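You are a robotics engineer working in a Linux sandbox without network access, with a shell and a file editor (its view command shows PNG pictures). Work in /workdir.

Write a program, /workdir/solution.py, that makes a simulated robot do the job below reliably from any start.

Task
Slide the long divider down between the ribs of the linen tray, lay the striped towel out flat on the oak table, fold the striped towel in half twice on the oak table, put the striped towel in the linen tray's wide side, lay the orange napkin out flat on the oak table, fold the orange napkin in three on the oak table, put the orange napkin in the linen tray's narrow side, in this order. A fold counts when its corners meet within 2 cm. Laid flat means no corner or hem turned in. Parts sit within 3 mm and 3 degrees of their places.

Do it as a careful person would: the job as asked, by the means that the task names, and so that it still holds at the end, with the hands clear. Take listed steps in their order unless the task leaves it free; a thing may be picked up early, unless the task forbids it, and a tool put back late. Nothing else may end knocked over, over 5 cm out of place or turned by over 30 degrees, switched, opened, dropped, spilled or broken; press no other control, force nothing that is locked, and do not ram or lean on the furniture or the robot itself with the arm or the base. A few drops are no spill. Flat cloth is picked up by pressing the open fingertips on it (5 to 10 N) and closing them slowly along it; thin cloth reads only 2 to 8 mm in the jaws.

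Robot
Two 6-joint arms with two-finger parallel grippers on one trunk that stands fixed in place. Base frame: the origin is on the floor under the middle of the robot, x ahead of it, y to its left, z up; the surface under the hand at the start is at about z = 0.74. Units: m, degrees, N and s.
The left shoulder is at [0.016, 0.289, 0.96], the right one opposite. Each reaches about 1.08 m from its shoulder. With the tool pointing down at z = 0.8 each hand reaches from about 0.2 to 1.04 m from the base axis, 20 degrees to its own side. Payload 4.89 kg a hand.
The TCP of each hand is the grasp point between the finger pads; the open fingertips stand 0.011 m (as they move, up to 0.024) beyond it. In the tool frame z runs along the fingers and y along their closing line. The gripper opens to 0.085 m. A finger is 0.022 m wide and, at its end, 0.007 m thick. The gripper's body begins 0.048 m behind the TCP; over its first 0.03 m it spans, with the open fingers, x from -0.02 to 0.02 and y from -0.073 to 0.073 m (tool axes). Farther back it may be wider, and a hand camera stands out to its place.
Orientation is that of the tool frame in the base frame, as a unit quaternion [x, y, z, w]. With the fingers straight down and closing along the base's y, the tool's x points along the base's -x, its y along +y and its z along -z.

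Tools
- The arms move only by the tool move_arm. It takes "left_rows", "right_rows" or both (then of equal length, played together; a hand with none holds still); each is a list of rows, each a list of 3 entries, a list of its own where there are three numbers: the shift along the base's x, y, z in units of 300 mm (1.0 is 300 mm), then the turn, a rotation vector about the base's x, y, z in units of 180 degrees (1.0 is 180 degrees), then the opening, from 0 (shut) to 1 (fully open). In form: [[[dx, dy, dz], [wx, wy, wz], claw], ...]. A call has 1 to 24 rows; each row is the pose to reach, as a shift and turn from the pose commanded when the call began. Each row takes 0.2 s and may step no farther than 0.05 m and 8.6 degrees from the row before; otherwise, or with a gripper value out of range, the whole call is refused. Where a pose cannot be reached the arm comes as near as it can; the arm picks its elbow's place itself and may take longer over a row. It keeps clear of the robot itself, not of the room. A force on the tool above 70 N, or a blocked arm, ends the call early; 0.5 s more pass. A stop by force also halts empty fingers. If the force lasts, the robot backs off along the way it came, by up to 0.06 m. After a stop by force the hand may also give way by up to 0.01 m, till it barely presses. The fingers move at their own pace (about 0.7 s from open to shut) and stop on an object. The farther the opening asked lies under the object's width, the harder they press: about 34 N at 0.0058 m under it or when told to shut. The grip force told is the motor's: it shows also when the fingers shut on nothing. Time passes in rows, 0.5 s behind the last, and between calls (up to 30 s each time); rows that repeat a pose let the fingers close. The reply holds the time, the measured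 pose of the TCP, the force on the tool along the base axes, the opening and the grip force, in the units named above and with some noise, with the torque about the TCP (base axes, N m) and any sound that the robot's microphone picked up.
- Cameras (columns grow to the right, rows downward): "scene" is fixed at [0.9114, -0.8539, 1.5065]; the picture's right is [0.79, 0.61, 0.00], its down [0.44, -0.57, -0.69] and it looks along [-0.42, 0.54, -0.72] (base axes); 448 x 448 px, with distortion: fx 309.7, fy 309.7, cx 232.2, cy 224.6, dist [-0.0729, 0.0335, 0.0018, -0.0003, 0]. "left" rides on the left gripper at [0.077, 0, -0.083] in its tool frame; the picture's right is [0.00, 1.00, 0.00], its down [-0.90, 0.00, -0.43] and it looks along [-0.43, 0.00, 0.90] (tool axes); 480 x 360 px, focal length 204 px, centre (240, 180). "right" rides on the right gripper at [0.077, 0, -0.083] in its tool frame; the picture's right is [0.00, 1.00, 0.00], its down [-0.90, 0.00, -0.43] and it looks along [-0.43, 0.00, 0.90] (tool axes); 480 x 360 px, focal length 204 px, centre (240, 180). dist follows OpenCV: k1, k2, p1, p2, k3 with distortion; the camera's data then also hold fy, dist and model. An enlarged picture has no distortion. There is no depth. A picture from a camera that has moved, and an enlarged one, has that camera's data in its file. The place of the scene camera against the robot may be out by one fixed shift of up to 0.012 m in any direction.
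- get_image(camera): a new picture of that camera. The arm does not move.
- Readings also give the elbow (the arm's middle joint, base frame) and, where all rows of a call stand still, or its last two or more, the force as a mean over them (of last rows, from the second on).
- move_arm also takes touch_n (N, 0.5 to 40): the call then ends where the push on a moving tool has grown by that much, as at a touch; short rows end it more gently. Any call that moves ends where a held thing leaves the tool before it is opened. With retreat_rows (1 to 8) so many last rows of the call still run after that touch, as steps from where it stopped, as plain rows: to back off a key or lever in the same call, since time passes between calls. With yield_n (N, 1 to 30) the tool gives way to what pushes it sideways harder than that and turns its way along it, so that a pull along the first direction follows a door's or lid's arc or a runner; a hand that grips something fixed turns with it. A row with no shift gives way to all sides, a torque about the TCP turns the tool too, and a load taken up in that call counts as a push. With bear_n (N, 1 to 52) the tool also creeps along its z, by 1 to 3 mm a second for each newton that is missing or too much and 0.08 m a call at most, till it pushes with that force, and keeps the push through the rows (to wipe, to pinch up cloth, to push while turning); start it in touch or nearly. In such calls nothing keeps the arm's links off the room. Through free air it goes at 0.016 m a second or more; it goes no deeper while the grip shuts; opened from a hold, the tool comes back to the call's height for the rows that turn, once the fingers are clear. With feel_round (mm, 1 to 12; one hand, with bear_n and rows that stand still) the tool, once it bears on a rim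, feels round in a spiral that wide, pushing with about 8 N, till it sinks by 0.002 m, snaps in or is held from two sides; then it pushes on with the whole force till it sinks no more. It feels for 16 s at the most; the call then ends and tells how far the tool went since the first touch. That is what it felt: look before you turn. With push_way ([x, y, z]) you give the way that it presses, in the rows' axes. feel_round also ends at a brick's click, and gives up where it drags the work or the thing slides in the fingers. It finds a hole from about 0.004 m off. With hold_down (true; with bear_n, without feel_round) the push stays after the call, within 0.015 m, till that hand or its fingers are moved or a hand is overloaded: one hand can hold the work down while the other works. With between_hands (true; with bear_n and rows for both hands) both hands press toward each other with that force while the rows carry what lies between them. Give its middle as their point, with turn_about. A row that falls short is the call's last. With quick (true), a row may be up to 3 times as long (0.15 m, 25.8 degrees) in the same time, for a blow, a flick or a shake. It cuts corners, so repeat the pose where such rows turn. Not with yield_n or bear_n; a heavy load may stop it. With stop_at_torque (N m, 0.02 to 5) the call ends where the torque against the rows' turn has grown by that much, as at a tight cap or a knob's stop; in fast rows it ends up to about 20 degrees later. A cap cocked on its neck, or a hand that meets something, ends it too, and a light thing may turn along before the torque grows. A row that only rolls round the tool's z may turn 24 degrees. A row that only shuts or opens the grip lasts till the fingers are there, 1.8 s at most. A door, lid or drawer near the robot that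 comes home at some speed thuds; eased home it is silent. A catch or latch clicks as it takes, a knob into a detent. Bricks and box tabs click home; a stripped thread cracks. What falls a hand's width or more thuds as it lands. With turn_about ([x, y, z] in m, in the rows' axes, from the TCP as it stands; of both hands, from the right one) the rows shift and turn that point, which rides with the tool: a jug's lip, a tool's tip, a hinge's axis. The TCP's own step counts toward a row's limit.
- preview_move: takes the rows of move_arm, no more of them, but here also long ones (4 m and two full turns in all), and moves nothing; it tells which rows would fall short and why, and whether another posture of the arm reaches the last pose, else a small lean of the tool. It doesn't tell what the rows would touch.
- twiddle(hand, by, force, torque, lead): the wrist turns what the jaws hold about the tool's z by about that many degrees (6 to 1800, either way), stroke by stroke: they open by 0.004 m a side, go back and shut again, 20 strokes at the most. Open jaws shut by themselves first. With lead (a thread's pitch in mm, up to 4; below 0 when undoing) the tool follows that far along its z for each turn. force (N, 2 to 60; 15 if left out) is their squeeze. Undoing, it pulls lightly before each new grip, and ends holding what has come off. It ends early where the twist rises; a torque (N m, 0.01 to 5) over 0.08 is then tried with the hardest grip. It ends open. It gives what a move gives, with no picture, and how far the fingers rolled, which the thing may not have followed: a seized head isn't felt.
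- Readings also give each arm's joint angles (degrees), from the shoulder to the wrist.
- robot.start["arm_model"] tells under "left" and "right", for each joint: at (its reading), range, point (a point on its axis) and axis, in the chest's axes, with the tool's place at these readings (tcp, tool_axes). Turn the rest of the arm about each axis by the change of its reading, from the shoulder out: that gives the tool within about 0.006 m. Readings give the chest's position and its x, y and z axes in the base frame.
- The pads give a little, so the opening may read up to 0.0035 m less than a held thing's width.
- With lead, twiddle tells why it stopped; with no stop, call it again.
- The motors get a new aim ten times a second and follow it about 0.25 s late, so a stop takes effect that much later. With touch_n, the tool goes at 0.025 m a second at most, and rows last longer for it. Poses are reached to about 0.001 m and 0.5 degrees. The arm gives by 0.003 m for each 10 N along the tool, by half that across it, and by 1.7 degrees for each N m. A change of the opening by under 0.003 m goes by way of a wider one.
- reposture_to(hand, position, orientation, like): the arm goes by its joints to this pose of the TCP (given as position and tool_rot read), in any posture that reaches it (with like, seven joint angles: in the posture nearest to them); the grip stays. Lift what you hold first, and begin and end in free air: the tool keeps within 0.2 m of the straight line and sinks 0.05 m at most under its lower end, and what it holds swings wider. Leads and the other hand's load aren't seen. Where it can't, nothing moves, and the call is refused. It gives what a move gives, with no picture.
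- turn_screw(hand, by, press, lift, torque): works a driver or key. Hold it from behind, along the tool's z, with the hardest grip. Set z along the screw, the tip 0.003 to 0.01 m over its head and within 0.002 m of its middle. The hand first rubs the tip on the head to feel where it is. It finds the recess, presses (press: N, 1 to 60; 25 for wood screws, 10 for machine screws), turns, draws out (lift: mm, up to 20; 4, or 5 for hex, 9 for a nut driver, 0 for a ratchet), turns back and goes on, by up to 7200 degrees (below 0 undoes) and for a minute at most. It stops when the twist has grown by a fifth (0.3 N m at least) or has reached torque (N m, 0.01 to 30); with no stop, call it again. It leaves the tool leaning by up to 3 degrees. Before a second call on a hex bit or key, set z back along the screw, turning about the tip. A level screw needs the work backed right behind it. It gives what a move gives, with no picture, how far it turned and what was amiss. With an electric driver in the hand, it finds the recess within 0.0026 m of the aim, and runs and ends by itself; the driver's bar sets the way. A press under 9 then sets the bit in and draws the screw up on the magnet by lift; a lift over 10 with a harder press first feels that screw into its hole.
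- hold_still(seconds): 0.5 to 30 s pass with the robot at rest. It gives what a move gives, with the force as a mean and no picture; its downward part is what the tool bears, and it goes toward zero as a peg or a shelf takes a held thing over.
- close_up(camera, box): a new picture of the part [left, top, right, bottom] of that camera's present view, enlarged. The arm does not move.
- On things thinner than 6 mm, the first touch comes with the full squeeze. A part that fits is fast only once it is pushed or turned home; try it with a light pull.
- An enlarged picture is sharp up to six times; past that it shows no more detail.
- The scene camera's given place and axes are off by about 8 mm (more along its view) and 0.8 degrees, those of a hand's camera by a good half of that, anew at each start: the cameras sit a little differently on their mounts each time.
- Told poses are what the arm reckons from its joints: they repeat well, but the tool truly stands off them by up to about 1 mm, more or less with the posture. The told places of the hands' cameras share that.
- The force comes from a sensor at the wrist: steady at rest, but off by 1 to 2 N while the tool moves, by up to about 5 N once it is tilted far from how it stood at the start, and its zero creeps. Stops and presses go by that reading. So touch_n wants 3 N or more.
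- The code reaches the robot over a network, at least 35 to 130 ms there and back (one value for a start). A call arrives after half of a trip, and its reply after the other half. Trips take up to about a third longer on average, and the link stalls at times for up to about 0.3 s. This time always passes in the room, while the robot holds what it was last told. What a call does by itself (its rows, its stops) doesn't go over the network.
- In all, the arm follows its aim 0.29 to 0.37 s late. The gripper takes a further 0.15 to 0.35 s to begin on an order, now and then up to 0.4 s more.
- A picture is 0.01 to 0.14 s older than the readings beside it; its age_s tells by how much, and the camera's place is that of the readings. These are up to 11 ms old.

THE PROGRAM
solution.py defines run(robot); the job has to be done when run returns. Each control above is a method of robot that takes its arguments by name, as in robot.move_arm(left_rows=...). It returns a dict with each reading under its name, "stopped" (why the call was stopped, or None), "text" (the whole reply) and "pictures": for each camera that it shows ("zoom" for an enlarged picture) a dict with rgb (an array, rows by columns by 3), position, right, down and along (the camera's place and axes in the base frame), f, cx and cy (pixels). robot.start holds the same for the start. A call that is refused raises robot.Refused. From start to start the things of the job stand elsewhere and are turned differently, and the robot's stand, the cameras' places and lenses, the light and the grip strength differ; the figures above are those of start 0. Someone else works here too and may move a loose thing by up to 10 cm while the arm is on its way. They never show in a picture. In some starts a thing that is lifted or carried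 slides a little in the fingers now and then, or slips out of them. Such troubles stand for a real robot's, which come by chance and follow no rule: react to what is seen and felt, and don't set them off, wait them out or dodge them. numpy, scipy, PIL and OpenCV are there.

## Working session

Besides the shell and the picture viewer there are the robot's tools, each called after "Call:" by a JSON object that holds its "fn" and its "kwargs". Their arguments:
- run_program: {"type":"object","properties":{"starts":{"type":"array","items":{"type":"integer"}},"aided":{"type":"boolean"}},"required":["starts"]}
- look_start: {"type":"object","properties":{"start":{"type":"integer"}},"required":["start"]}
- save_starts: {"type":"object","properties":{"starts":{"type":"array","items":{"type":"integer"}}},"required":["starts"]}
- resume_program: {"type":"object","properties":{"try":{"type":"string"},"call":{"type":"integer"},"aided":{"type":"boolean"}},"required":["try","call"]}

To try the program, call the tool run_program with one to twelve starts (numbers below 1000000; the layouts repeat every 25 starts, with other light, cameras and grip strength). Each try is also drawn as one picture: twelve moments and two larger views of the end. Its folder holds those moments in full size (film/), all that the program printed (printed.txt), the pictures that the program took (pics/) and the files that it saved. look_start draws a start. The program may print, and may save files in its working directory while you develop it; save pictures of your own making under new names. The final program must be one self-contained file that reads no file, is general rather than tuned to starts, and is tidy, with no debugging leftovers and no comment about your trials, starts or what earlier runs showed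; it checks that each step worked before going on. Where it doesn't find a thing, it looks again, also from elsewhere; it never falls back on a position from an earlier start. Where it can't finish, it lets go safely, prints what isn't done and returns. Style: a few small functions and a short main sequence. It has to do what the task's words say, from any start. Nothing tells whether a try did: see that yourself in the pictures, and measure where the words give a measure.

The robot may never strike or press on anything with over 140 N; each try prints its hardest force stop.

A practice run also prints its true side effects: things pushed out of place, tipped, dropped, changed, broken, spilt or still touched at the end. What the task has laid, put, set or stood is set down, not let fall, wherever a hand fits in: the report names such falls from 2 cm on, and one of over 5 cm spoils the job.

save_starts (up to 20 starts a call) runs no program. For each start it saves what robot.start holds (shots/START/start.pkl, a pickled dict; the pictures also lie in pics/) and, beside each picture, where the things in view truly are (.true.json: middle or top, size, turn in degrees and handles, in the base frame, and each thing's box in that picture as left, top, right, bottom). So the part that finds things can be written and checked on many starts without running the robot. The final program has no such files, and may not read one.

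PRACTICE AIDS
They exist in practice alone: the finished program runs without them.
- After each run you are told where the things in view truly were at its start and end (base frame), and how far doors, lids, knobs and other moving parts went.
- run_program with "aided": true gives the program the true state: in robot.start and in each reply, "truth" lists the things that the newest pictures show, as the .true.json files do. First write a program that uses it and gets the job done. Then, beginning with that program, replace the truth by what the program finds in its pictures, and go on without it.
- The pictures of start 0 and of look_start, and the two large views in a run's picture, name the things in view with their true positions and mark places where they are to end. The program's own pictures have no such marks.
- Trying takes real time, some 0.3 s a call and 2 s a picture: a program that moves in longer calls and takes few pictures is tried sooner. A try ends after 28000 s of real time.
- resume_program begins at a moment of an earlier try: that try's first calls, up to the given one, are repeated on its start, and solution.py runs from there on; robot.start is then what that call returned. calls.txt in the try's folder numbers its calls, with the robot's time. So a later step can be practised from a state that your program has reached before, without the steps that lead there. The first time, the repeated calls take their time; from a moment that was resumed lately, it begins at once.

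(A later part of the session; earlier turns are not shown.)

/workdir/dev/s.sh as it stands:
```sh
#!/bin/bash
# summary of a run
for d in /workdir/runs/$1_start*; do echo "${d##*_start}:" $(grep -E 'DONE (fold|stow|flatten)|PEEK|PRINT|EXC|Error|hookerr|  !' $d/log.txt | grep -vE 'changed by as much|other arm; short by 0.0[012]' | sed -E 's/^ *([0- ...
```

```bash
cd /workdir; bash dev/s.sh 077 | sed -E 's/grip D[^|]*\|over D[^|]*\|held D[^|]*\|//; s/held H[^|]*\|//'; python3 dev/n2.py 077
```

```text
29: 223 fl 1.0|278 F1 E[[-2,-8],[2,-7]]|350 F2 E[[5,-2],[3,1],[7,1]]max7|467 stow E[[1,7],[0,3],[-4,-2]]max10 x[-127,94]y[-82,80]top30|552 fl 1.0|582 F3 H[74,91]lat[8,11]in[7,1,2,10]|grip H[67,90]lat[13,11]|over D[67,93]|659 stow H[70,87]lat[6,13]in[10,5,-2,6] x[-126,146]y[-51,42]top25| 659 The job is done.|
33: 212 fl 1.0|262 F1 E[[-2,-8],[2,-8]]|335 F2 E[[2,2],[0,3],[8,1]]max8|454 stow E[[3,6],[5,3],[-5,-4]]max13 x[-128,95]y[-80,80]top31|539 fl 1.0|568 F3 H[82,93]lat[8,10]in[-1,-14,0,0]|grip H[82,93]lat[5,11]|over D[86,81]|646 stow H[85,81]lat[3,11]in[6,6,0,1] x[-132,150]y[-49,44]top25| 646 The job is done.|
54: 219 fl 1.0|273 F1 E[[-5,-7],[2,-7]]|344 F2 E[[1,0],[0,0],[8,1]]max8|465 stow E[[3,8],[4,5],[-3,-2]]max12 x[-127,98]y[-79,77]top34|558 fl 1.0|586 F3 H[82,86]lat[-2,7]in[3,7,0,3]|grip H[77,87]lat[5,8]|over D[77,84]|666 stow H[81,78]lat[0,7]in[2,10,-1,1] x[-136,146]y[-45,44]top28| 666 The job is done.|
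57: 241 fl 1.0|290 F1 E[[0,-8],[2,-8]]| 306 Stopped: the striped towel is not found. Not done: folding the towel again, turning the folded towel, putting the towel in the wid|
61: 257 fl 1.0|307 F1 E[[-2,-8],[2,-7]]|380 F2 E[[1,6],[1,4],[6,3]]max7|493 stow E[[-1,-2],[1,-2],[-4,-3]]max5 x[-124,98]y[-83,77]top31|578 fl 1.0|605 F3 H[67,94]lat[10,11]in[13,2,2,15]|grip H[58,93]lat[10,12]|over D[60,92]|683 stow H[63,104]lat[8,16]in[16,0,-1,15] x[-124,147]y[-61,47]top21| 683 The job is done.|
62: 208 fl 1.0|260 F1 E[[-3,-7],[0,-7]]| 275 Stopped: the striped towel is not found. Not done: folding the towel again, turning the folded towel, putting the towel in the wid|
63: 210 fl 1.0|260 F1 E[[-1,-7],[2,-7]]|332 F2 E[[-3,3],[-2,4],[7,1]]max10|455 stow E[[3,2],[5,0],[-4,-3]]max9 x[-123,100]y[-76,86]top31|539 fl 1.0|569 F3 H[79,90]lat[8,7]in[5,5,4,3]|grip H[76,91]lat[13,8]|over D[76,89]|652 stow H[79,77]lat[6,11]in[4,7,4,3] x[-133,154]y[-53,42]top26| 652 The job is done.|
64: 215 fl 1.0|261 F1 E[[-2,-6],[2,-8]]|331 F2 E[[2,0],[3,1],[7,1]]max7|443 stow E[[-3,9],[-3,5],[-6,-2]]max12 x[-127,95]y[-79,84]top28|527 fl 0.99|556 F3 H[76,88]lat[5,11]in[6,8,2,6]|grip H[69,88]lat[12,10]|over D[69,98]|633 stow H[73,103]lat[5,16]in[10,2,-2,7] x[-134,148]y[-56,49]top22| 633 The job is done.|
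65: 215 fl 1.0|266 F1 E[[-1,-7],[2,-7]]|341 F2 E[[3,-1],[2,0],[7,1]]max7|462 stow E[[-2,4],[-1,5],[-4,-2]]max8 x[-126,95]y[-79,81]top29|548 fl 1.0|577 F3 H[74,94]lat[7,8]in[8,3,3,7]|grip H[68,94]lat[12,7]|over D[66,99]|657 stow H[70,106]lat[6,13]in[9,-1,-3,11] x[-134,149]y[-59,47]top23| 657 The job is done.|
67: 230 fl 1.0|279 F1 E[[-2,-8],[2,-7]]|358 F2 E[[0,0],[-2,3],[7,2]]max9|480 stow E[[3,5],[7,2],[-3,-2]]max11 x[-121,100]y[-82,79]top31|571 fl 1.0|602 F3 H[85,90]lat[-1,9]in[1,7,1,4]|grip H[70,89]lat[4,13]|over D[81,70]|687 stow H[82,70]lat[-1,11]in[-1,15,5,3] x[-135,150]y[-67,44]top26| 687 The job is done.|
68: 222 fl 1.0|272 F1 E[[-1,-8],[2,-8]]| 287 Stopped: the striped towel is not found. Not done: folding the towel again, turning the folded towel, putting the towel in the wid|
69: 253 fl 1.0|301 F1 E[[-2,-7],[2,-7]]|376 F2 E[[2,4],[0,5],[7,2]]max8|492 stow E[[0,2],[3,2],[-4,-2]]max8 x[-125,96]y[-78,80]top30|624 fl 1.0|652 F3 H[81,89]lat[5,7]in[4,3,2,3]|grip H[83,88]lat[8,7]|over D[83,80]|733 stow H[88,75]lat[2,10]in[2,12,4,2] x[-129,150]y[-45,45]top23| 733 The job is done.|
077_29 L   91   24   22 R   83   18   24 len  271  278 shear    4   12 [1.9,2.4] hem    4   -2   -1   -2 flap   19   18
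077_33 L   86   19   20 R   80   19   24 len  270  278 shear    8   15 [1.9,1.9] hem    2    1    1    1 flap   19   18
077_54 L   87   23   22 R   81   16   24 len  271  280 shear   13   22 [1.9,2.4] hem   -2    5   -4    4 flap   19   17
077_61 L   89   22   22 R   82   20   23 len  270  278 shear    9   13 [2.4,1.9] hem    1    1    0    1 flap   23   20
077_63 L   88   17   20 R   79   23   26 len  271  277 shear   10    9 [2.1,2.1] hem    0    3   -1    0 flap   19   21
077_64 L   87   27   24 R   81   15   22 len  270  278 shear   12   22 [2.6,1.9] hem    2    1   -5    0 flap   18   19
077_65 L   89   21   20 R   81   22   25 len  272  279 shear    8    9 [2.4,2.4] hem   -2    2   -5    0 flap   19   17
077_67 L   87   17   18 R   79   18   25 len  269  278 shear    4   16 [2.0,2.4] hem    1    0   -4    1 flap   19   18
077_69 L   87   17   21 R   79   23   25 len  270  278 shear    1   10 [1.9,2.3] hem    0    1   -7    0 flap   21   19
```

```bash
cd /workdir; cat dev/p/6_hands.py; cat dev/final.sh dev/b.sh dev/s.sh
```

```text
# ---------------------------------------------------------------- handling cloth

def over(grips, height, gap):
    """The goals that hold the lowest corner of the open fingers this high above each grip's point."""
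    goals = {}
    for hand, (p, rot) in grips.items():
        corner = [0.011, gap / 2 + 0.007, -drawn_back(gap)]
        goals[hand] = (p + UP * (height + abs(rot.as_matrix()[2]) @ corner), rot, gap)
    return goals


def drawn_back(gap):
    """How much shorter the fingers are when open."""
    return 0.0125 * (gap / OPEN) ** 3.5


def press(arms, grips, gap):
    """Press the open fingertips on the cloth. Returns a function that gives goals which keep that push."""
    arms.go(over(grips, 0.07, gap), over(grips, 0.025, gap))
    free = {h: arms.push(h) for h in grips}
    arms.go(*(over(grips, height, gap) for height in (0.007, 0.004, 0.002, 0.001, 0, -0.001)))
    for _ in range(5):
        lack = {h: PRESS - arms.push(h) + free[h] for h in grips}
        if max(map(abs, lack.values())) < 0.2 * PRESS:
            break
        arms.go({h: (arms.aim[h][0] - UP * GIVE * lack[h],) for h in grips}, step=0.001)
    sunk = {h: arms.aim[h][0] - p for h, (p, _, _) in over(grips, 0, gap).items()}
    return lambda goal, gap: {h: (p + sunk[h], rot, gap) for h, (p, rot, _) in over(goal, 0, gap).items()}


def drag(bench, grips, *goals, gap=0.08):
    """Slide the cloth over the table under the open fingertips."""
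    arms = bench.arms
    for hand in set(HANDS) - set(grips):
        bench.park(hand)
    pressing = press(arms, grips, gap)
    arms.go(*(pressing(goal, gap) for goal in goals), step=0.035)
    arms.shift(grips, UP * 0.09)


def release_ridge(arms):
    arms.shift(HANDS, 0, PINCH + 0.015, rows=3, hold=2)
    arms.shift(HANDS, UP * 0.09)


def pinch(bench, cloth, left, right, tilt):
    """Pinch up a ridge from left to right. Returns a function that gives goals for carrying the ridge.

    The ridge is carried a little slack and with its ends tilted up; pulled taut, the cloth hangs in flutes."""
    arms, centre, line = bench.arms, middle(left, right), heading(left - right)
    grips = {**reach("left", left, tool(line - 180, 4)), **reach("right", right, tool(line, 4))}
    arms.go(over(grips, 0.07, PINCH), hold=2)
    still_there(bench, cloth)
    pressing = press(arms, grips, PINCH)
    arms.go(pressing(grips, 0.0), hold=1)
    arms.shift(HANDS, UP * 0.007, hold=1)
    if not all(map(arms.holds, HANDS)):
        release_ridge(arms)
        drag(bench, *({h: (p + way(line - 90) * d, rot) for h, (p, rot) in grips.items()} for d in (0.07, 0.125)),
             gap=0.04)   # draws the ridge out again
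        raise Again(f"the {cloth.name} is not pinched well")

    def carried(to, height, new_line=line, roll=0):
        spin, goals = turn(UP, new_line - line), {}
        for hand, (p, rot) in grips.items():
            p = at(to + spin.apply(p - centre - level(p - centre) * 0.001), height)
            goals.update(reach(hand, p, turn(way(new_line), roll) * spin * rot * turn(Y, tilt)))
        return goals
    return carried


def let_go(arms, hands, away):
    """Raise the upper finger off the cloth and draw the lower one out from under it."""
    across = arms.aim[hands[0]][1].apply(Y)
    arms.shift(hands, across * np.sign(across[2]) * 0.012, 0.028, rows=3, hold=2)
    arms.shift(hands, away + UP * 0.008, step=0.013)
    righted = turn(np.cross(UP, level(away)), -15)
    arms.go({h: (arms.aim[h][0] + level(away) * 0.02 + UP * 0.09, righted * arms.aim[h][1]) for h in hands})


def rolled(direction, roll):
    """Fingers closing in the upright plane of this direction, and pointing toward it by roll."""
    return turn(np.cross(direction, UP), roll) * tool(heading(direction) + 90)


def sweep(arms, origin, direction, *stations, **options):
    """Take the left hand through stations (distance along the direction, height, roll)."""
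    arms.go(*(reach("left", at(origin + direction * along, height), rolled(direction, roll), 0.3)
              for along, height, roll in stations), **options)


def tow(bench, p, direction, stops):
    """Drag a strip by its front, the hand turning as the strip trails behind it."""
    goals, tail = [{"left": (p, tool(heading(direction) % 180 - 90, LEAN))}], p - direction * 0.2
    for stop in stops:
        for p in np.linspace(p, stop, int(length(stop - p) / 0.033) + 2)[1:]:
            tail = p - level(p - tail) * 0.2
            goals.append({"left": (p, tool(heading(p - tail) % 180 - 90, LEAN))})
    drag(bench, *goals, gap=0.07)


def bring_over_edge(bench, cloth, overhang):
    """Slide a folded cloth along the front of the tray until its end sticks out over the table's left edge."""
    lane, beside = bench.near + 0.1, bench.tray.centre[1]
    route = [at(p) for p in ((lane + 0.07, beside - 0.32), (max(lane - 0.01, 0.305), beside - 0.2),
                             (lane - 0.01, beside - 0.06), (lane, bench.end - 0.1))]
    long = 0
    for _ in range(8):
        front, back = cloth.ends(Y)
        direction, long = level(front - back), max(long - 0.002, length(front - back))
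        front = back + direction * long   # an end that droops over the edge looks shorter than it is
        if abs(front[1] - bench.end - overhang) < 0.005 and direction[1] > 0.98:
            return
        if front[1] < bench.end - 0.06:
            start = front - direction * 0.075
            tow(bench, start, direction, [p for p in route if p[1] > start[1] - 0.05 * (p[0] < start[0])])
        else:
            drag(bench, {"left": (front - direction * 0.08, tool(heading(direction) - 90, LEAN))},
                 {"left": (at([lane, bench.end + overhang - 0.08]), tool(0, LEAN))}, gap=0.07)
        find(bench, cloth, at([lane, bench.end - long / 2]))
    raise Failed(f"the {cloth.name} does not come to the table's edge")


def take_by_end(bench, cloth, overhang, aside, thickness):
    """Grip all layers of a folded cloth, one finger under its overhanging end; returns where and how deep."""
    arms, rot = bench.arms, rolled(-Y, 52)

    def lower_finger(out, height, gap=0.074):
        return {"left": (at(edge + Y * out, height) + rot.apply([0, -gap / 2, drawn_back(gap)]), rot, gap)}

    for deeper, needed in ((0, thickness), (0.008, thickness * 0.9), (0.016, thickness * 0.8)):
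        bring_over_edge(bench, find(bench, cloth, middle(*cloth.corners)), overhang + deeper)
        edge = at([cloth.ends(Y)[0][0] + aside, bench.end])
        arms.go(lower_finger(0.07, 0.08), lower_finger(0.06, -0.028), lower_finger(0.022, -0.028))
        arms.go(lower_finger(0.004, -0.026), step=0.0015, touch_n=5)   # feel for the table's edge
        top = arms.aim["left"][0][2] - TABLE + 0.03
        for _ in range(5):
            arms.shift(["left"], Y * 0.003)
            if not arms.go({"left": (at(arms.aim["left"][0], top),)}, touch_n=12):
                break
        arms.go(lower_finger(0.001, 0.0065), step=0.008)
        arms.go(lower_finger(-0.003, 0.022, 0.0), rows=9, hold=5)
        if needed < arms.width("left") < 0.015:
            return edge, overhang + deeper
        let_go(arms, ["left"], Y * 0.05)
    raise Failed(f"the layers of the {cloth.name} are not gripped together")
#!/bin/bash
cd /workdir; python3 - <<'PY'
import glob,re
s="\n\n\n".join(open(f).read().strip("\n") for f in sorted(glob.glob("dev/p/*.py")))+"\n"
s=re.sub(r' *peek\(".*"\)\n','',s)
open("solution.py","w").write(s)
print(len(s.split("\n")),"lines; long:",[i+1 for i,l in enumerate(s.split("\n")) if len(l)>120], "triple blanks:", "\n\n\n\n" in s)
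PY
python3 -c "import solution"; python3 -m pyflakes solution.py 2>/dev/null
#!/bin/bash
cd /workdir; cat dev/p/*.py dev/hook.py dev/x.py > solution.py; python3 -c "import solution"
#!/bin/bash
# summary of a run
for d in /workdir/runs/$1_start*; do echo "${d##*_start}:" $(grep -E 'DONE (fold|stow|flatten)|PEEK|PRINT|EXC|Error|hookerr|  !' $d/log.txt | grep -vE 'changed by as much|other arm; short by 0.0[012]' | sed -E 's/^ *([0-9]+) DONE (fold_)?/\1 /; s/PRINT //; s/^ *[0-9]+ PEEK ([a-z]+) [a-z_]+ [0-9]+/\1/; s/hand out of reach.*: the arm//; s/ m and .* degrees.//; s/out\[[^]]*\]//; s/lengthwise/F1/; s/across/F2/; s/in_three/F3/; s/flatten/fl/' | cut -c1-150 | tr '\n' '|'); done
```

```bash
cd /workdir; cat dev/p/7_steps.py dev/p/5_cloth.py
```

```text
# ---------------------------------------------------------------- laying out, folding and stowing

def push_back(bench, cloth):
    """Slide a cloth out of the room that the other one needs."""
    front, back = find(bench, cloth, bench.place(0.55, 0.04)).ends(-X)
    if cloth.corners[:, 0].min() < bench.near + 0.48:
        drag(bench, reach("right", front + level(back - front) * 0.16, tool(heading(back - front), 20)),
             reach("right", bench.place(0.67, 0.035), tool(0, 20)), gap=0.04)
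        if find(bench, cloth, bench.place(0.62, 0.035)).corners[:, 0].min() < bench.near + 0.47:
            raise Again(f"the {cloth.name} is in the way")


def fetch(bench, cloth):
    """Slide a rumpled cloth to the front and turn it so that its pleats run from left to right."""
    a, b, c, d = find(bench, cloth, bench.place(0.55, -0.1)).side(Y)
    pleats = (heading(max(a + b - c - d, a + c - b - d, key=length)) - 45) % 180 + 45
    start, yaw = middle(a, b, c, d), (pleats - 45) % 90 + 45
    if pleats < 135:
        via, goal = at([bench.near + 0.33, start[1]]), bench.place(0.28)
    else:
        start, via, goal = start - X * 0.03, bench.place(0.4, -0.06), bench.place(max(0.45 - bench.near, 0.1), 0.03)
    drag(bench, reach("right", start, tool(yaw)), reach("right", via, tool(yaw)),
         reach("right", goal, tool(yaw + 90 - pleats)), gap=0.075)
    if length(middle(*find(bench, cloth, goal).corners) - goal) > 0.08:
        raise Again(f"the {cloth.name} did not come along")


def pull_out(bench, cloth, x):
    """Draw the far hem back to x."""
    (hem, out), goal = cloth.border(X), bench.place(x - bench.near)
    drag(bench, reach("right", hem - out * 0.014, tool(heading(out), -10)), reach("right", goal, tool(0, -10)))
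    find(bench, cloth, goal - X * cloth.long / 2)


def pull_in(bench, cloth):
    """Draw the near hem to the table's edge, where a part of it that is turned under falls open."""
    hem, out = cloth.border(-X)
    edge, inside = (reach("left", bench.place(x), tool(0, -4)) for x in (0.008, 0.113))
    drag(bench, reach("left", hem - out * 0.027, tool(heading(-out), -4)), edge)
    if cloth.extent(X) > cloth.long - 0.085:
        drag(bench, inside, *[edge] * 5, inside)
    find(bench, cloth, bench.place(cloth.long / 3))


def flatten(bench, cloth):
    """Draw the cloth to and fro by its hems until its outline has its full size."""
    goal = max(bench.near + 0.02 + cloth.long, 0.66)
    if cloth.extent(X) < 0.17:
        pull_out(bench, cloth, goal)
    for attempt in range(7):
        if cloth.is_flat(0.007 + 0.0015 * attempt):
            return
        pull_in(bench, cloth)
        pull_out(bench, cloth, goal)
    raise Failed(f"the {cloth.name} does not lie flat")


def turn_across(bench, cloth):
    """Turn the flat cloth by two corners until each hand can reach one of its hems."""
    _, left, right, _ = cloth.side(-X)
    centre, inward = middle(*cloth.corners), level(right - left) * 0.035
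    angle = 121 - heading(np.subtract(*cloth.ends(-X))) % 360
    goal = bench.place(min(0.255, 0.56 - bench.near), -0.12)

    def grips(share):
        spin, to = turn(UP, angle * share), centre + (goal - centre) * share
        return {**reach("left", to + spin.apply(left + inward - centre), spin * tool(-30, 18 * share - 18)),
                **reach("right", to + spin.apply(right - inward - centre), spin * tool(120))}

    drag(bench, *map(grips, np.linspace(0, 1, 10)), gap=0.04)
    if find(bench, cloth, goal, 31).extent(way(121)) < cloth.long - 0.03:
        raise Failed(f"the {cloth.name} did not turn flat")


def check_fold(cloth, long, wide):
    misfit = abs(cloth.misfit(long, wide)).max()
    if misfit > 0.035:
        raise Failed(f"the outline of the folded {cloth.name} is {misfit * 100:.0f} cm off")


def fold_lengthwise(bench, cloth):
    """Lift the cloth by the middle of both hems, so that its halves hang together, and lay it down."""
    arms, (left, right) = bench.arms, find(bench, cloth, middle(*cloth.corners), 31).ends(way(121))
    out, start, drop = level(left - right), middle(left, right), cloth.wide / 2 - 0.02
    across = np.cross(UP, out)
    left, right = (p + across * (cloth.margin(p, across) - cloth.margin(p, -across)) / 2
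                   for p in (left - out * 0.04, right + out * 0.04))
    ridge = pinch(bench, cloth, cloth.inset(left, (out, 0.013)), cloth.inset(right, (-out, 0.029)), 6)
    line, ahead, end = 105, way(15), bench.place(0.255, -0.085)
    foot = end - ahead * (drop + 0.05)
    arms.go(ridge(start, 0.012), ridge(start, drop * 0.6), ridge(start, drop + 0.02),
            ridge(middle(start, foot), drop + 0.04, line + 8), ridge(foot, drop + 0.035, line), step=0.03, hold=5)
    arms.go(ridge(foot + ahead * 0.01, drop + 0.02, line), ridge(foot + ahead * 0.09, drop - 0.02, line, 20),
            ridge(end - ahead * 0.02, 0.035, line, 40), ridge(end, 0.012, line, 40), step=0.02)
    let_go(arms, HANDS, ahead * 0.06)
    check_fold(find(bench, cloth, end - ahead * 0.07, 15), cloth.long, cloth.wide / 2)


def fold_across(bench, cloth):
    """Carry one end of the strip over and a little too far, so that its loose corners trail as it lands."""
    (grip, _), (a, b, c, d) = take_by_end(bench, cloth, 0.026, -0.012, 0.0018), cloth.side(Y)
    skew = np.clip(heading(b - a) + heading(d - c), -12, 12)
    end = c + turn(UP, skew).apply((grip - a) * (X - Y)) + [-0.005, 0.028, 0]
    arc = ((0.34, 0.05, 10), (0.29, 0.09, -35), (0.26, 0.115, -45), (0.21, 0.15, -45), (0.16, 0.15, -45),
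           (0.1, 0.135, -45), (0.04, 0.1, -45), (-0.006, 0.06, -45), (0, 0.018, -45))
    bench.arms.go(*(reach("left", at(end + Y * to_go - X * 0.008 * bool(to_go), height),
                          rolled(way(skew * (1 - to_go / 0.4) - 90), roll), 0.3)
                    for to_go, height, roll in arc), step=0.02)
    let_go(bench.arms, ["left"], -Y * 0.045)
    check_fold(find(bench, cloth, middle(c, d) + Y * cloth.long / 4), cloth.long / 2, cloth.wide / 2)


def turn_round(bench, cloth):
    """Turn the folded cloth end for end, so that it will be carried by the end where its layers are loose."""
    front, back = cloth.ends(-Y)
    direction = level(front - back)
    tow(bench, front - direction * 0.075, direction, [bench.place(0.1, 0.06), bench.place(0.15, -0.06)])
    front, back = find(bench, cloth, bench.place(0.14, -0.02)).ends(-Y)
    drag(bench, {"left": (middle(front, back), tool(heading(front - back)))},
         {"left": (bench.place(0.14, -0.02), tool(95))})
    if length(find(bench, cloth, bench.place(0.14, -0.02)).misfit(cloth.long / 2, cloth.wide / 2)) > 0.06:
        raise Failed(f"the {cloth.name} did not keep its folds")


def fold_in_three(bench, cloth, tries=3):
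    """Lift the cloth a third from its near hem, and lay that ridge on the far hem."""
    flatten(bench, find(bench, cloth, middle(*cloth.corners)))
    arms, (right, left, _, _) = bench.arms, cloth.side(-X)
    third, held, inward = cloth.long / 3, 0.022, level(right - left)
    ahead, swing = np.cross(UP, inward), third - held
    left = cloth.inset(left + ahead * third + inward * 0.04, (-inward, 0.0205), (-ahead, third - 0.006))
    right = cloth.inset(right + ahead * third - inward * 0.04, (inward, 0.023), (-ahead, third - 0.012))
    ridge, start = pinch(bench, cloth, left, right, 0), middle(left, right)
    arms.go(ridge(start, 0.012), ridge(start, swing + 0.012),
            ridge(start + ahead * 0.022, swing + 0.012, roll=15), step=0.015, hold=2)
    cloth.corners += inward * 0.003 - ahead * (swing - 0.014)   # lifting draws the far hem along
    expected = cloth.side(X)[:2]
    hem, even = zip(*(hem_corner(bench, *pair, cloth) for pair in zip((bench.left, bench.right), expected)))
    if tries and not all(even):
        arms.go(ridge(start + ahead * 0.06, 0.02, roll=33), ridge(start - ahead * 0.06, 0.012), step=0.02)
        release_ridge(arms)
        return fold_in_three(bench, cloth, tries - 1)
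    hem = hem + np.clip((expected - hem) / 2, -0.004, 0.004)   # shares an error between the two creases
    line = heading(hem[0] - hem[1]) + 1.5
    ahead = way(line - 90)
    end = middle(*hem) - ahead * (held - 0.003) + inward * 0.009
    arms.go(ridge(end - ahead * swing * 0.35, swing * 0.76, line, 33), ridge(end, 0.018, line, 33), step=0.015)
    let_go(arms, HANDS, ahead * 0.06)
    check_fold(find(bench, cloth, end - ahead * 0.02), cloth.wide, third)


def stow(bench, cloth, side, width, overhang, aside, thickness, roll):
    """Let the folded cloth hang from one end, set its foot down at the tray's far wall and lay it in."""
    arms, tray = bench.arms, refind_tray(bench)
    edge, overhang = take_by_end(bench, cloth, overhang, aside, thickness)
    end, along, drop = at(tray.point([-0.1, side + aside * 0.6, 0])), tray.rot.apply(X), cloth.extent(Y) - overhang
    peek("grip")
    sweep(arms, edge, -Y, (0.02, 0.05, 15), (0.05, 0.09, roll - 20), (0.08, 0.16, roll - 15),
          (0.1, drop + 0.1, roll - 10), step=0.025)
    sweep(arms, end, along, (drop + 0.052, drop + 0.1, roll), step=0.03, hold=6)
    peek("over")
    sweep(arms, end, along, (drop + 0.052, drop + 0.022, roll), (drop - 0.053, drop - 0.018, roll),
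          (0.04, 0.05, roll + 10), (0.015, 0.026, 28), (0, 0.024, 28), step=0.02)
    peek("held")
    let_go(arms, ["left"], -along * (overhang + 0.008))
    centre = at(tray.point(Y * side))
    spots = tray.rot.inv().apply(find(bench, cloth, centre).spots - centre)
    if (abs(spots[:, :2]) - [DIVIDER_SIZE[0] / 2, width / 2]).max() > 0.02:
        raise Failed(f"the {cloth.name} does not lie within its side of the tray")


# ---------------------------------------------------------------- the job

def stand_clear(arms):
    """Set down whatever is held, open the fingers and raise both hands."""
    for hand in HANDS:
        p, _, gap = arms.aim[hand]
        with suppress(Again, arms.robot.Refused):
            if gap < 0.001 < arms.width(hand) < 0.06:
                arms.go({hand: (at(p, 0.015),)}, touch_n=6)
            arms.shift([hand], 0, max(gap, arms.width(hand) + 0.02), rows=3)
            arms.go({hand: (at(p, max(p[2] - TABLE, 0.2)),)})


def attempt(bench, step, *things):
    for _ in range(10):
        try:
            return step(bench, *things)
        except Again as trouble:
            print(f"Trying again: {trouble}.")
            stand_clear(bench.arms)
    raise Failed("ten attempts went wrong")


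def run(robot):
    bench = Bench(robot)
    towel, napkin = Cloth("striped towel", striped, 0.448, 0.29), Cloth("orange napkin", orange, 0.275, 0.268)
    steps = [("finding the table and the tray", survey),
             ("sliding the divider in", insert_divider),
             ("making room for the towel", push_back, napkin),
             ("fetching the towel", fetch, towel),
             ("laying the towel flat", flatten, towel),
             ("turning the towel", turn_across, towel),
             ("folding the towel once", fold_lengthwise, towel),
             ("folding the towel again", fold_across, towel),
             ("turning the folded towel", turn_round, towel),
             ("putting the towel in the wide side", stow, towel, *WIDE_SIDE, 0.027, 0.012, 0.0034, -10),
             ("fetching the napkin", fetch, napkin),
             ("laying the napkin flat", flatten, napkin),
             ("folding the napkin in three", fold_in_three, napkin),
             ("putting the napkin in the narrow side", stow, napkin, *NARROW_SIDE, 0.034, 0, 0.002, 18)]
    try:
        while steps:
            attempt(bench, *steps[0][1:])
            steps.pop(0)
        print("The job is done.")
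    except (Failed, robot.Refused, ValueError) as trouble:
        print(f"Stopped: {trouble}. Not done: {', '.join(step[0] for step in steps)}.")
        stand_clear(bench.arms)
# ---------------------------------------------------------------- finding cloth

CELL = 0.002   # the spacing of the spots that make up a cloth's outline


def disc(radius):
    return cv2.getStructuringElement(cv2.MORPH_ELLIPSE, (2 * radius + 1,) * 2)


def striped(colours, _):
    """Green, and the white beside it."""
    green = cv2.morphologyEx(np.uint8(colours @ HUE > 0.33), cv2.MORPH_OPEN, disc(1))
    return (colours @ ORANGE < -0.2) & (cv2.dilate(green, disc(5)) > 0)


def orange(colours, off_table):
    """What is nearer in colour to the orange beside it than to the wood round it."""
    floor = off_table & (colours @ (GREY - BRIGHT / 2) > 0.1)
    shade = cv2.GaussianBlur(colours @ ORANGE * ~floor, (3, 3), 1)
    patch = largest_patch(shade > max(0.6 * cv2.blur(np.nan_to_num(shade), (21, 21)).max(), 0.11))
    for _ in range(4):
        ring = (cv2.dilate(np.uint8(patch), disc(12)) > patch) & np.isfinite(shade)
        if ring.any():
            total, count = (cv2.blur(np.where(patch, values, 0), (41, 41)) for values in (np.nan_to_num(shade), 1.0))
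            inside = (total + 0.002 * np.nanmedian(shade[patch])) / (count + 0.002)
            patch = largest_patch(shade > (np.fmax(inside, 0.11) + np.clip(np.median(shade[ring]), -0.04, 0.05)) / 2)
    return patch


@dataclass
class Cloth:
    name: str
    pattern: callable
    long: float
    wide: float
    spots: np.ndarray = None     # what it covered when last seen
    corners: np.ndarray = None

    def side(self, direction):
        """The left and right end of the side that faces this way, then those of the opposite side."""
        turns = [np.roll(self.corners, k, 0)[[1, 0, 2, 3]] for k in range(4)]
        return max(turns, key=lambda c: level(c[0] + c[1] - c[2] - c[3]) @ direction)

    def ends(self, direction):
        """The middle of the side that faces this way, and that of the opposite side."""
        return self.side(direction).reshape(2, 2, 3).mean(1)

    def extent(self, direction):
        return length(np.subtract(*self.ends(direction)))

    def border(self, direction):
        """Where both open fingertips just reach the side that faces this way, and the way it faces."""
        a, b, _, _ = self.side(direction)
        out = np.cross(level(a - b), UP)
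        ahead, aside = np.array([out, level(a - b)]) @ (self.spots - middle(a, b)).T
        depth = min(ahead[abs(aside - finger) < 0.005].max(initial=-0.05) for finger in (-0.043, 0.043))
        return middle(a, b) + out * (depth + 0.001), out

    def margin(self, p, direction):
        """How far the cloth reaches beyond p in this direction."""
        ahead, aside = np.array([direction, np.cross(UP, direction)]) @ (self.spots - p).T
        strip = ahead[(abs(aside) < 0.012) & (ahead > 0)]
        return 2 * strip.sum() / max(len(strip), 1)

    def inset(self, p, *margins):
        """The point near p that has these margins (direction, distance)."""
        for direction, distance in margins:
            p = p + direction * (self.margin(p, direction) - distance)
        return p

    def is_flat(self, slack):
        """Whether the outline has its full size, and no corner of it is much blunter than a right angle."""
        a, b, c, d = self.side(X)
        bluntest = max(np.sum(length(self.spots - corner) < 12 * CELL) for corner in self.corners) / 12 ** 2 * 2
        return (min(length(a - c), length(b - d)) > self.long - slack and np.degrees(bluntest) < 108
                and min(length(a - b), length(c - d)) > self.wide - 2 * slack)

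    def misfit(self, long, wide):
        """How much longer each side is than that of a rectangle of this size."""
        sides = length(self.corners - np.roll(self.corners, 1, 0))
        return np.roll(sides, int(sides @ [1, -1, 1, -1] < 0)) - [long, wide, long, wide]


def largest_patch(mask):
    mask = cv2.morphologyEx(cv2.morphologyEx(np.uint8(mask), cv2.MORPH_OPEN, disc(1)), cv2.MORPH_CLOSE, disc(3))
    contours, _ = cv2.findContours(mask, cv2.RETR_EXTERNAL, cv2.CHAIN_APPROX_NONE)
    return cv2.drawContours(mask * 0, sorted(contours, key=cv2.contourArea)[-1:], -1, 1, cv2.FILLED) > 0


def outline(bench, view, cloth, least=3):
    """The spots that the cloth covers, their corners (anticlockwise), and whether all of it is in view."""
    points = bench.table(CELL, 0, -0.06)[:-22, 30:]
    colours = view.colours(points + UP * 0.003)
    red, green, blue = np.moveaxis(colours, -1, 0)
    overexposed = red + view.camera.oak[0] > np.log(248)
    red[overexposed] = np.maximum(red, 2 * green - blue)[overexposed]
    patch = largest_patch(cloth.pattern(colours, (points[..., 0] < bench.near) | (points[..., 1] > bench.end)))
    if cv2.erode(np.uint8(patch), disc(least)).sum() < 300:
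        return None, None, False
    spots = points[patch]
    angle = cv2.minAreaRect(np.float32(spots[:, :2]))[2]
    diagonals = np.array([way(angle + 45 + 90 * k) for k in range(4)])
    corners = spots[np.argmax(spots @ diagonals.T, 0)] + diagonals * 0.004
    return spots, corners, np.isfinite(colours[cv2.dilate(np.uint8(patch), disc(3)) > 0]).all()


def find(bench, cloth, place, yaw=90):
    """Look down on the cloth; where it is not wholly in view, look again from elsewhere."""
    elsewhere = [bench.place(*spot) for spot in ((0.4, 0), (0.4, -0.24), (0.15, 0.5), (0.48, 0.5), (0.4, 0.15))]
    for attempt in range(8):
        left = place[1] > bench.place(0, 0.22)[1]
        camera, other = (bench.left, "right") if left else (bench.right, "left")
        offset = [np.clip(place[0], 0.3 if left else 0.42, 0.72) - place[0], 0, min(0.44 + 0.03 * attempt, 0.56)]
        bench.park(other)
        view = camera.look(at(place), offset, 0 if left else yaw)
        cloth.spots, cloth.corners, whole = outline(bench, view, cloth, 8)
        if whole:
            return cloth
        place = elsewhere[attempt % 5] if cloth.corners is None else middle(*cloth.corners)
    raise Failed(f"the {cloth.name} is not found")


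def hem_corner(bench, camera, expected, cloth):
    """Where a hand that has lifted the cloth sees the corner beside it, and whether that side hangs evenly.

    A side that flares out uncovers the deep shadow under the cloth."""
    view, outward = camera.look(), level(expected - middle(*cloth.corners))
    spots = outline(bench, view, cloth)[0]
    seen = expected + outward if spots is None else spots[np.argmax(spots @ outward)] + outward * 0.003
    if length(seen - expected) > 0.04:
        return expected, False
    side = np.linspace(at(bench.arms.aim[camera.hand][0]), seen - outward * 0.025, 30)[:21]
    light = (view.colours(side) @ BRIGHT).reshape(-1, 3).mean(1)
    return seen, not (length(seen - expected) > 0.022 or light.min() < light[-1] - 0.58)


def still_there(bench, cloth):
    """Make sure, with the hands just above it, that the cloth has not been moved."""
    known = np.float32(cloth.corners[:, :2])
    for camera in (bench.left, bench.right):
        _, corners, _ = outline(bench, camera.look(), cloth)
        if corners is None or min(cv2.pointPolygonTest(known, tuple(p[:2]), True) for p in corners) < -0.018:
            raise Again(f"the {cloth.name} has been moved")
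```

```bash
cd /workdir; cat dev/ed.py; cat dev/p/1_base.py dev/p/2_see.py
```

```text
import glob
def sub(a,b,files='dev/p/*.py'):
    hits=[f for f in glob.glob(files) if a in open(f).read()]
    assert len(hits)==1 and open(hits[0]).read().count(a)==1,(a,hits)
    s=open(hits[0]).read(); open(hits[0],'w').write(s.replace(a,b))
def redef(name,new,files='dev/p/*.py'):
    import re
    for f in glob.glob(files):
        s=open(f).read(); m=re.search(r'^( *)def %s\(.*?\n(?=\n*(?:\1[^ \n]|[^ \n]|\Z))'%name,s,re.S|re.M)
        if m: open(f,'w').write(s[:m.start()]+new.strip('\n')+'\n'+s[m.end():]); return
    raise KeyError(name)
"""Fit the divider into the linen tray, then flatten, fold and stow the towel and the napkin."""
from contextlib import suppress
from dataclasses import dataclass, replace
from itertools import product

import cv2
import numpy as np
from scipy.ndimage import gaussian_filter1d
from scipy.spatial.transform import Rotation as Rot

X, Y, UP = np.eye(3)
HANDS = ("left", "right")
SHOULDER = {"left": np.array([0.06, 0.42, 0.96]), "right": np.array([0.06, -0.42, 0.96])}
TABLE = 0.74                            # height of the table top
TIP = 0.024                             # from the TCP to the shut fingertips
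WRIST = 0.266                           # from the wrist to the shut fingertips
CAMERA = np.array([0.077, 0, -0.107])   # from the shut fingertips to the camera, in tool axes
OPEN, PINCH = 0.085, 0.046              # the widest opening, and that from which cloth is pinched
LEAN = -17                              # keeps the wrist off the robot's body at the table's near edge
PRESS, GIVE = 8.0, 0.0003               # the push on cloth, and how far the arm gives for each newton

TABLE_SIZE, MOULDING = np.array([0.78, 1.2]), 0.01   # the flat top, and the edge round it
TRAY_SIZE = np.array([0.36, 0.35, 0.045])
DIVIDER_SIZE = np.array([0.344, 0.008, 0.05])
SEAT = 0.03                             # height of the seated divider's middle above the table
BEVEL = 0.002                           # radius of the wooden edges
SLOT = -0.03                            # across the tray, from its middle
WIDE_SIDE, NARROW_SIDE = (0.071, 0.194), (-0.101, 0.134)   # the middle and the width of each

# Weights on the logarithm of red, green and blue. HUE does not change with the light's colour.
HUE, GREY, BRIGHT = np.array([[-1, 1.5, -0.5], [-1, 0, 1], [0.5, 0.5, 0]])
PALE_WOOD = HUE + 0.04 * BRIGHT
DARK_WOOD = -HUE + 0.1 * GREY - 0.15 * BRIGHT
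ORANGE = -HUE - 0.2 * GREY + 0.03 * BRIGHT


class Failed(Exception):
    """A step cannot be finished."""


    """A thing was moved, missed or lost: the step has to begin again with a new look."""


# ---------------------------------------------------------------- geometry

def length(v):
    return np.linalg.norm(v, axis=-1)


def unit(v):
    return v / length(v)[..., None]


def level(v):
    return unit(v * (X + Y))


def best(candidates):
    return max(candidates, key=lambda candidate: candidate[0])


def heading(v):
    return np.degrees(np.arctan2(v[1], v[0]))


def turn(axis, angle):
    return Rot.from_rotvec(axis * np.radians(angle))


def way(angle):
    return turn(UP, angle).apply(X)


def at(p, height=0.0):
    """The point at this height above the table."""
    return np.array([p[0], p[1], TABLE + height])


def middle(*points):
    return at(np.mean(points, 0))


def tool(yaw=0.0, pitch=0.0):
    """Fingers down, closing across the direction yaw; pitch leans the wrist back from it."""
    return turn(UP, yaw) * turn(Y, 180 - pitch)


def twist(rot):
    """The turn away from the wrist's middle position; going along it never winds the wrist up."""
    return (rot * tool().inv()).as_rotvec()


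def grid(low, high, step, height=0.0):
    x, y = np.mgrid[low[0]:high[0]:step, low[1]:high[1]:step]
    return np.dstack([x, y, np.full(x.shape, TABLE + height)])


@dataclass
class Box:
    """A rigid thing; its shade is higher inside its outline than outside."""
    centre: np.ndarray
    rot: Rot
    size: np.ndarray
    shade: np.ndarray

    def point(self, local):
        return self.centre + self.rot.apply(local)

    def moved(self, change):
        return replace(self, centre=self.point(change[:3]), rot=self.rot * Rot.from_rotvec(change[3:]))

    def outline(self, eye):
        """The middle and direction, in the box's axes, of each edge that bounds it as seen from eye."""
        eye, half = self.rot.inv().apply(eye - self.centre), self.size / 2
        for (along, u, v), a, b in product(((X, Y, UP), (Y, UP, X), (UP, X, Y)), (-1, 1), (-1, 1)):
            if (a * eye @ u > half @ u) != (b * eye @ v > half @ v):
                yield (a * u + b * v) * (half - BEVEL), along


# ---------------------------------------------------------------- moving

class Arms:
    """Moves the hands through goals of the form {hand: (fingertip place, orientation, opening)}."""

    def __init__(self, robot):
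        self.robot, self.last, self.aim = robot, robot.start, {}
        for hand in HANDS:
            self.aim[hand] = (*self.pose(hand), OPEN)

    def pose(self, hand):
        rot = Rot.from_quat(self.last[hand + "_tool_rot"])
        return self.last[hand + "_position"] + rot.apply(UP * TIP), rot

    def correct_drift(self, hand):
        """Stops leave the reckoned place a little off; draw it toward the reading of a hand at rest."""
        p, rot, gap = self.aim[hand]
        self.aim[hand] = (p + (self.pose(hand)[0] - p) / 4, rot, gap)

    def width(self, hand):
        return self.last[hand + "_gripper_width"]

    def holds(self, hand):
        return self.aim[hand][2] < 1e-6 and self.width(hand) > 0.0008

    def push(self, hand):
        return self.last[hand + "_contact_force"][2]

    def path(self, goals, step, rows):
        """Cut the way into rows; what a goal leaves out stays as it is."""
        now, path = {h: self.aim[h] for h in goals[0]}, []
        for goal in goals:
            goal = {h: [old if new is None else new for new, old in zip((*goal[h], None, None), now[h])]
                    for h in now}
            spin = {h: twist(goal[h][1]) - twist(now[h][1]) for h in now}
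            count = max(max(length(goal[h][0] - now[h][0]) / step, length(spin[h]) / 0.14, rows) for h in now)
            for t in np.linspace(0, 1, int(np.ceil(count)) + 1)[1:]:
                path.append({h: (p + t * (goal[h][0] - p), Rot.from_rotvec(twist(rot) + t * spin[h]) * tool(),
                                 gap + t * (goal[h][2] - gap)) for h, (p, rot, gap) in now.items()})
            now = path[-1]
        return path

    def row(self, hand, pose):
        (p0, rot0, _), (p, rot, gap) = self.aim[hand], pose
        shift = p - p0 - (rot.apply(UP) - rot0.apply(UP)) * TIP
        spin = (rot * rot0.inv()).as_rotvec()
        return [(shift / 0.3).tolist(), (spin / np.pi).tolist(), float(np.clip(gap / OPEN, 0, 1))]

    def go(self, *goals, step=0.045, rows=1, hold=0, **options):
        """Pass through the goals; returns why the move fell short, or None."""
        path = self.path(goals, step, rows)
        path += path[-1:] * hold
        while path:
            part, hands = path[:24], list(path[0])
            self.last = self.robot.move_arm(
                **{h + "_rows": [self.row(h, poses[h]) for poses in part] for h in hands}, **options)
            short = "out of reach" in self.last["text"] and any(
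                length(self.pose(h)[0] - part[-1][h][0]) > 0.003 for h in hands)
            stop = self.last["stopped"] or ("out of reach" if short else None)
            if not stop:
                self.aim.update(part[-1])
                path = path[24:]
                continue
            self.aim.update({h: (*self.pose(h), self.aim[h][2]) for h in hands})
            if "passed its limit" in stop:
                raise Again("a hand met something")
            if "left the tool" not in stop or any(part[-1][h][2] < 1e-6 and not self.holds(h) for h in hands):
                return stop
            # Fingers that merely come off a cloth are reported as a loss too; go on from the row reached.
            off = [sum(length(poses[h][0] - self.aim[h][0]) for h in hands) for poses in part]
            reached = np.argmin(off - 1e-4 * np.arange(len(off)))
            path = self.path(path[min(reached + 1, len(path) - 1):], 0.045, 1)
        return None

    def shift(self, hands, by, gap=None, **options):
        return self.go({h: (self.aim[h][0] + by, None, gap) for h in hands}, **options)


def reach(hand, p, rot, nearest=0.335):
    """The goal for this pose, leaned as little as the arm needs to get there."""
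    axis = np.cross(UP, level(p - rot.apply(UP * WRIST) - SHOULDER[hand]))
    for angle in sorted(range(-40, 41, 2), key=abs):
        leaned = turn(axis, angle) * rot
        wrist = p - leaned.apply(UP * WRIST) - SHOULDER[hand]
        radius = length(wrist[:2])
        if radius > nearest and np.hypot(np.sqrt(radius ** 2 - 0.134 ** 2) - 0.1, wrist[2]) < 0.79:
            return {hand: (p, leaned)}
    return {hand: (p, rot)}


# ---------------------------------------------------------------- seeing

class Camera:
    def __init__(self, arms, hand):
        self.arms, self.hand = arms, hand
        self.mount = np.zeros(6)    # how far it is shifted and turned from its told place
        self.offset = np.zeros(3)   # how far its arm's reckoning is from the left arm's
        self.oak = np.zeros(3)      # the log colour that it gives the table

    def aim(self, target, offset, yaw):
        """The goal that puts the camera at this offset from the target, seen clear of the fingers."""
        rot = tool(yaw, np.degrees(np.arctan2(-way(yaw) @ offset, offset[2])) - 8)
        p, rot = reach(self.hand, target + offset - rot.apply(CAMERA), rot)[self.hand]
        return {self.hand: (p, rot, OPEN)}

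    def look(self, target=None, offset=None, yaw=90):
        if target is not None:
            self.arms.go(self.aim(target, offset, yaw), hold=3)
            self.arms.correct_drift(self.hand)
        return View(self, self.arms.robot.get_image(camera=self.hand)["pictures"][self.hand])

    def close_ups(self, view, points):
        """Enlarged pictures round those of the points that the present view shows."""
        half, views = np.array([48, 36]), []
        for pixel in view.pixels(points)[np.isfinite(view.colours(points)[:, 0])]:
            centre = np.clip(pixel.astype(int), half, view.rgb.shape[1::-1] - half)
            reply = self.arms.robot.close_up(camera=self.hand, box=np.r_[centre - half, centre + half].tolist())
            views.append(View(self, reply["pictures"]["zoom"]))
        return views


class View:
    def __init__(self, camera, picture):
        self.camera, self.rgb = camera, picture["rgb"].astype(np.float32)
        self.place = np.array(picture["position"])
        self.axes = np.array([picture[name] for name in ("right", "down", "along")])
        self.focal, self.centre = picture["f"], np.array([picture["cx"], picture["cy"]]) - 0.5

    def frame(self):
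        """The camera's corrected place and axes."""
        mount, place = self.camera.mount, self.place + self.camera.offset
        return place + mount[:3] @ self.axes, Rot.from_rotvec(mount[3:]).as_matrix() @ self.axes

    def pixels(self, points):
        eye, axes = self.frame()
        seen = (points - eye) @ axes.T
        return self.centre + self.focal * seen[..., :2] / np.maximum(seen[..., 2:], 0.01)

    def colours(self, points):
        """Log colour, relative to oak, at each point; NaN outside the picture and behind the fingers."""
        pixels = self.pixels(points).reshape(len(points), -1, 2).astype(np.float32)
        rgb = cv2.remap(self.rgb, pixels, None, cv2.INTER_LINEAR, borderValue=(np.nan,) * 3)
        u, v = np.moveaxis((pixels - self.centre) / self.focal, -1, 0)
        rgb[v > np.where(abs(u) < 0.25, 0.6, 0.14)] = np.nan
        return np.log(rgb + 8).reshape(points.shape) - self.camera.oak


def average(values, axis=0):
    """The mean of the values that are known."""
    count = np.isfinite(values).sum(axis)
    return np.nansum(values, axis) / np.where(count, count, np.nan)


def mosaic(views, points):
    return average([view.colours(points) for view in views])


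def best_rectangle(points, shades, size, yaws):
    """How much a rectangle stands out from its border at best, with its place and yaw there."""
    step = points[1, 0, 0] - points[0, 0, 0]
    cells = np.dstack(np.mgrid[-60:61, -60:61]) * step
    found = []
    for yaw in yaws:
        beyond = (abs(cells @ turn(UP, yaw).as_matrix()[:2, :2]) - np.divide(size, 2)).max(-1)
        inside, border = beyond < 0, abs(beyond - 0.02) < 0.015
        match = cv2.filter2D(np.nan_to_num(shades), -1, inside / inside.sum() - border / border.sum())
        found.append((match.max(), points.reshape(-1, 3)[match.argmax()], yaw))
    return best(found)


def edge_marks(view, box, span):
    """Steps of shade within span of the box's outline: (spot, edge direction, ray), and the spots tried."""
    (eye, axes), marks, tried = view.frame(), [], 0
    step = length(box.centre - eye) / view.focal / 3
    blur = max(3.5, span / step / 8)
    margin = int(2 * blur)
    across = BEVEL + np.arange(-int(span / step) - margin - 2, int(span / step) + margin + 3) * step
    for centre, along in box.outline(eye):
        half = box.size @ along / 2 - 0.011
        spots = centre + np.outer(np.linspace(-half, half, int(half / 0.007) + 1), along)
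        points, edge = box.point(spots), box.rot.apply(along)
        out = unit(np.cross(edge, points[0] - eye))
        out *= np.sign(out @ (points[0] - box.centre))
        patch = across[:, None, None] * out + np.linspace(-0.007, 0.007, 21)[:, None] * edge
        shades = view.colours(points[:, None, None] + patch).mean(2) @ box.shade
        for spot, point, shade in zip(spots, points, shades):
            if np.isfinite(shade).all():
                tried += 1
                fall = -gaussian_filter1d(shade, blur, order=1, mode="nearest")[margin:-margin] * blur * 2.5
                if fall.max() > 0.05 and 0 < fall.argmax() < len(fall) - 1:
                    marks.append((spot, along, axes @ (point + across[margin + fall.argmax()] * out - eye)))
    return np.reshape(marks, (-1, 3, 3)), tried


def misses(view, box, marks):
    """How far each mark's ray passes outside its edge."""
    (eye, axes), rot = view.frame(), box.rot.as_matrix()
    spots, normals = marks[:, 0] @ rot.T, unit(np.cross(marks[:, 1] @ rot.T, marks[:, 2] @ axes))
    return ((eye - box.centre - spots) * normals).sum(1) * np.sign((spots * normals).sum(1)) - BEVEL


def solve(errors, values, doubt):
    """Least squares that ignores outliers more and more; doubt is how large each value may well be."""
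    for scale in np.geomspace(8, 1, 8 if len(values) else 0):
        now = errors(values)
        slopes = np.array([errors(values + nudge) - now for nudge in 1e-6 * np.eye(len(values))]) / 1e-6
        weighted = slopes / (1 + (now / scale) ** 2) ** 2
        values = values - np.linalg.solve(weighted @ slopes.T + np.diag(doubt ** -2),
                                          weighted @ now + values / doubt ** 2)
    return values


def fit(box, views, free, spans, cameras=()):
    """Fit the free shifts and turns of a box, and the mounts of the cameras given, to its outline.

    Returns the box and the share of the outline that bears it out."""
    free = np.eye(6)[list(free)]
    for span in spans if views else ():
        marks, tried = zip(*(edge_marks(view, box, span) for view in views))
        noise = [span / 12 + 0.4 * length(box.centre - view.place) / view.focal for view in views]

        def errors(values):
            for camera, mount in zip(cameras, values[len(free):].reshape(-1, 6)):
                camera.mount = mount
            moved = box.moved(values[:len(free)] @ free)
            return np.concatenate([misses(v, moved, m) / n for v, m, n in zip(views, marks, noise)])

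        start = np.concatenate([np.zeros(len(free)), *(camera.mount for camera in cameras)])
        values = solve(errors, start, np.where(np.arange(len(start)) < len(free), 0.2, 0.01))
        share = np.sum(abs(errors(values)) < 2) / max(sum(tried), 12)
        box = box.moved(values[:len(free)] @ free)
    return box, share if views else 0.0
```

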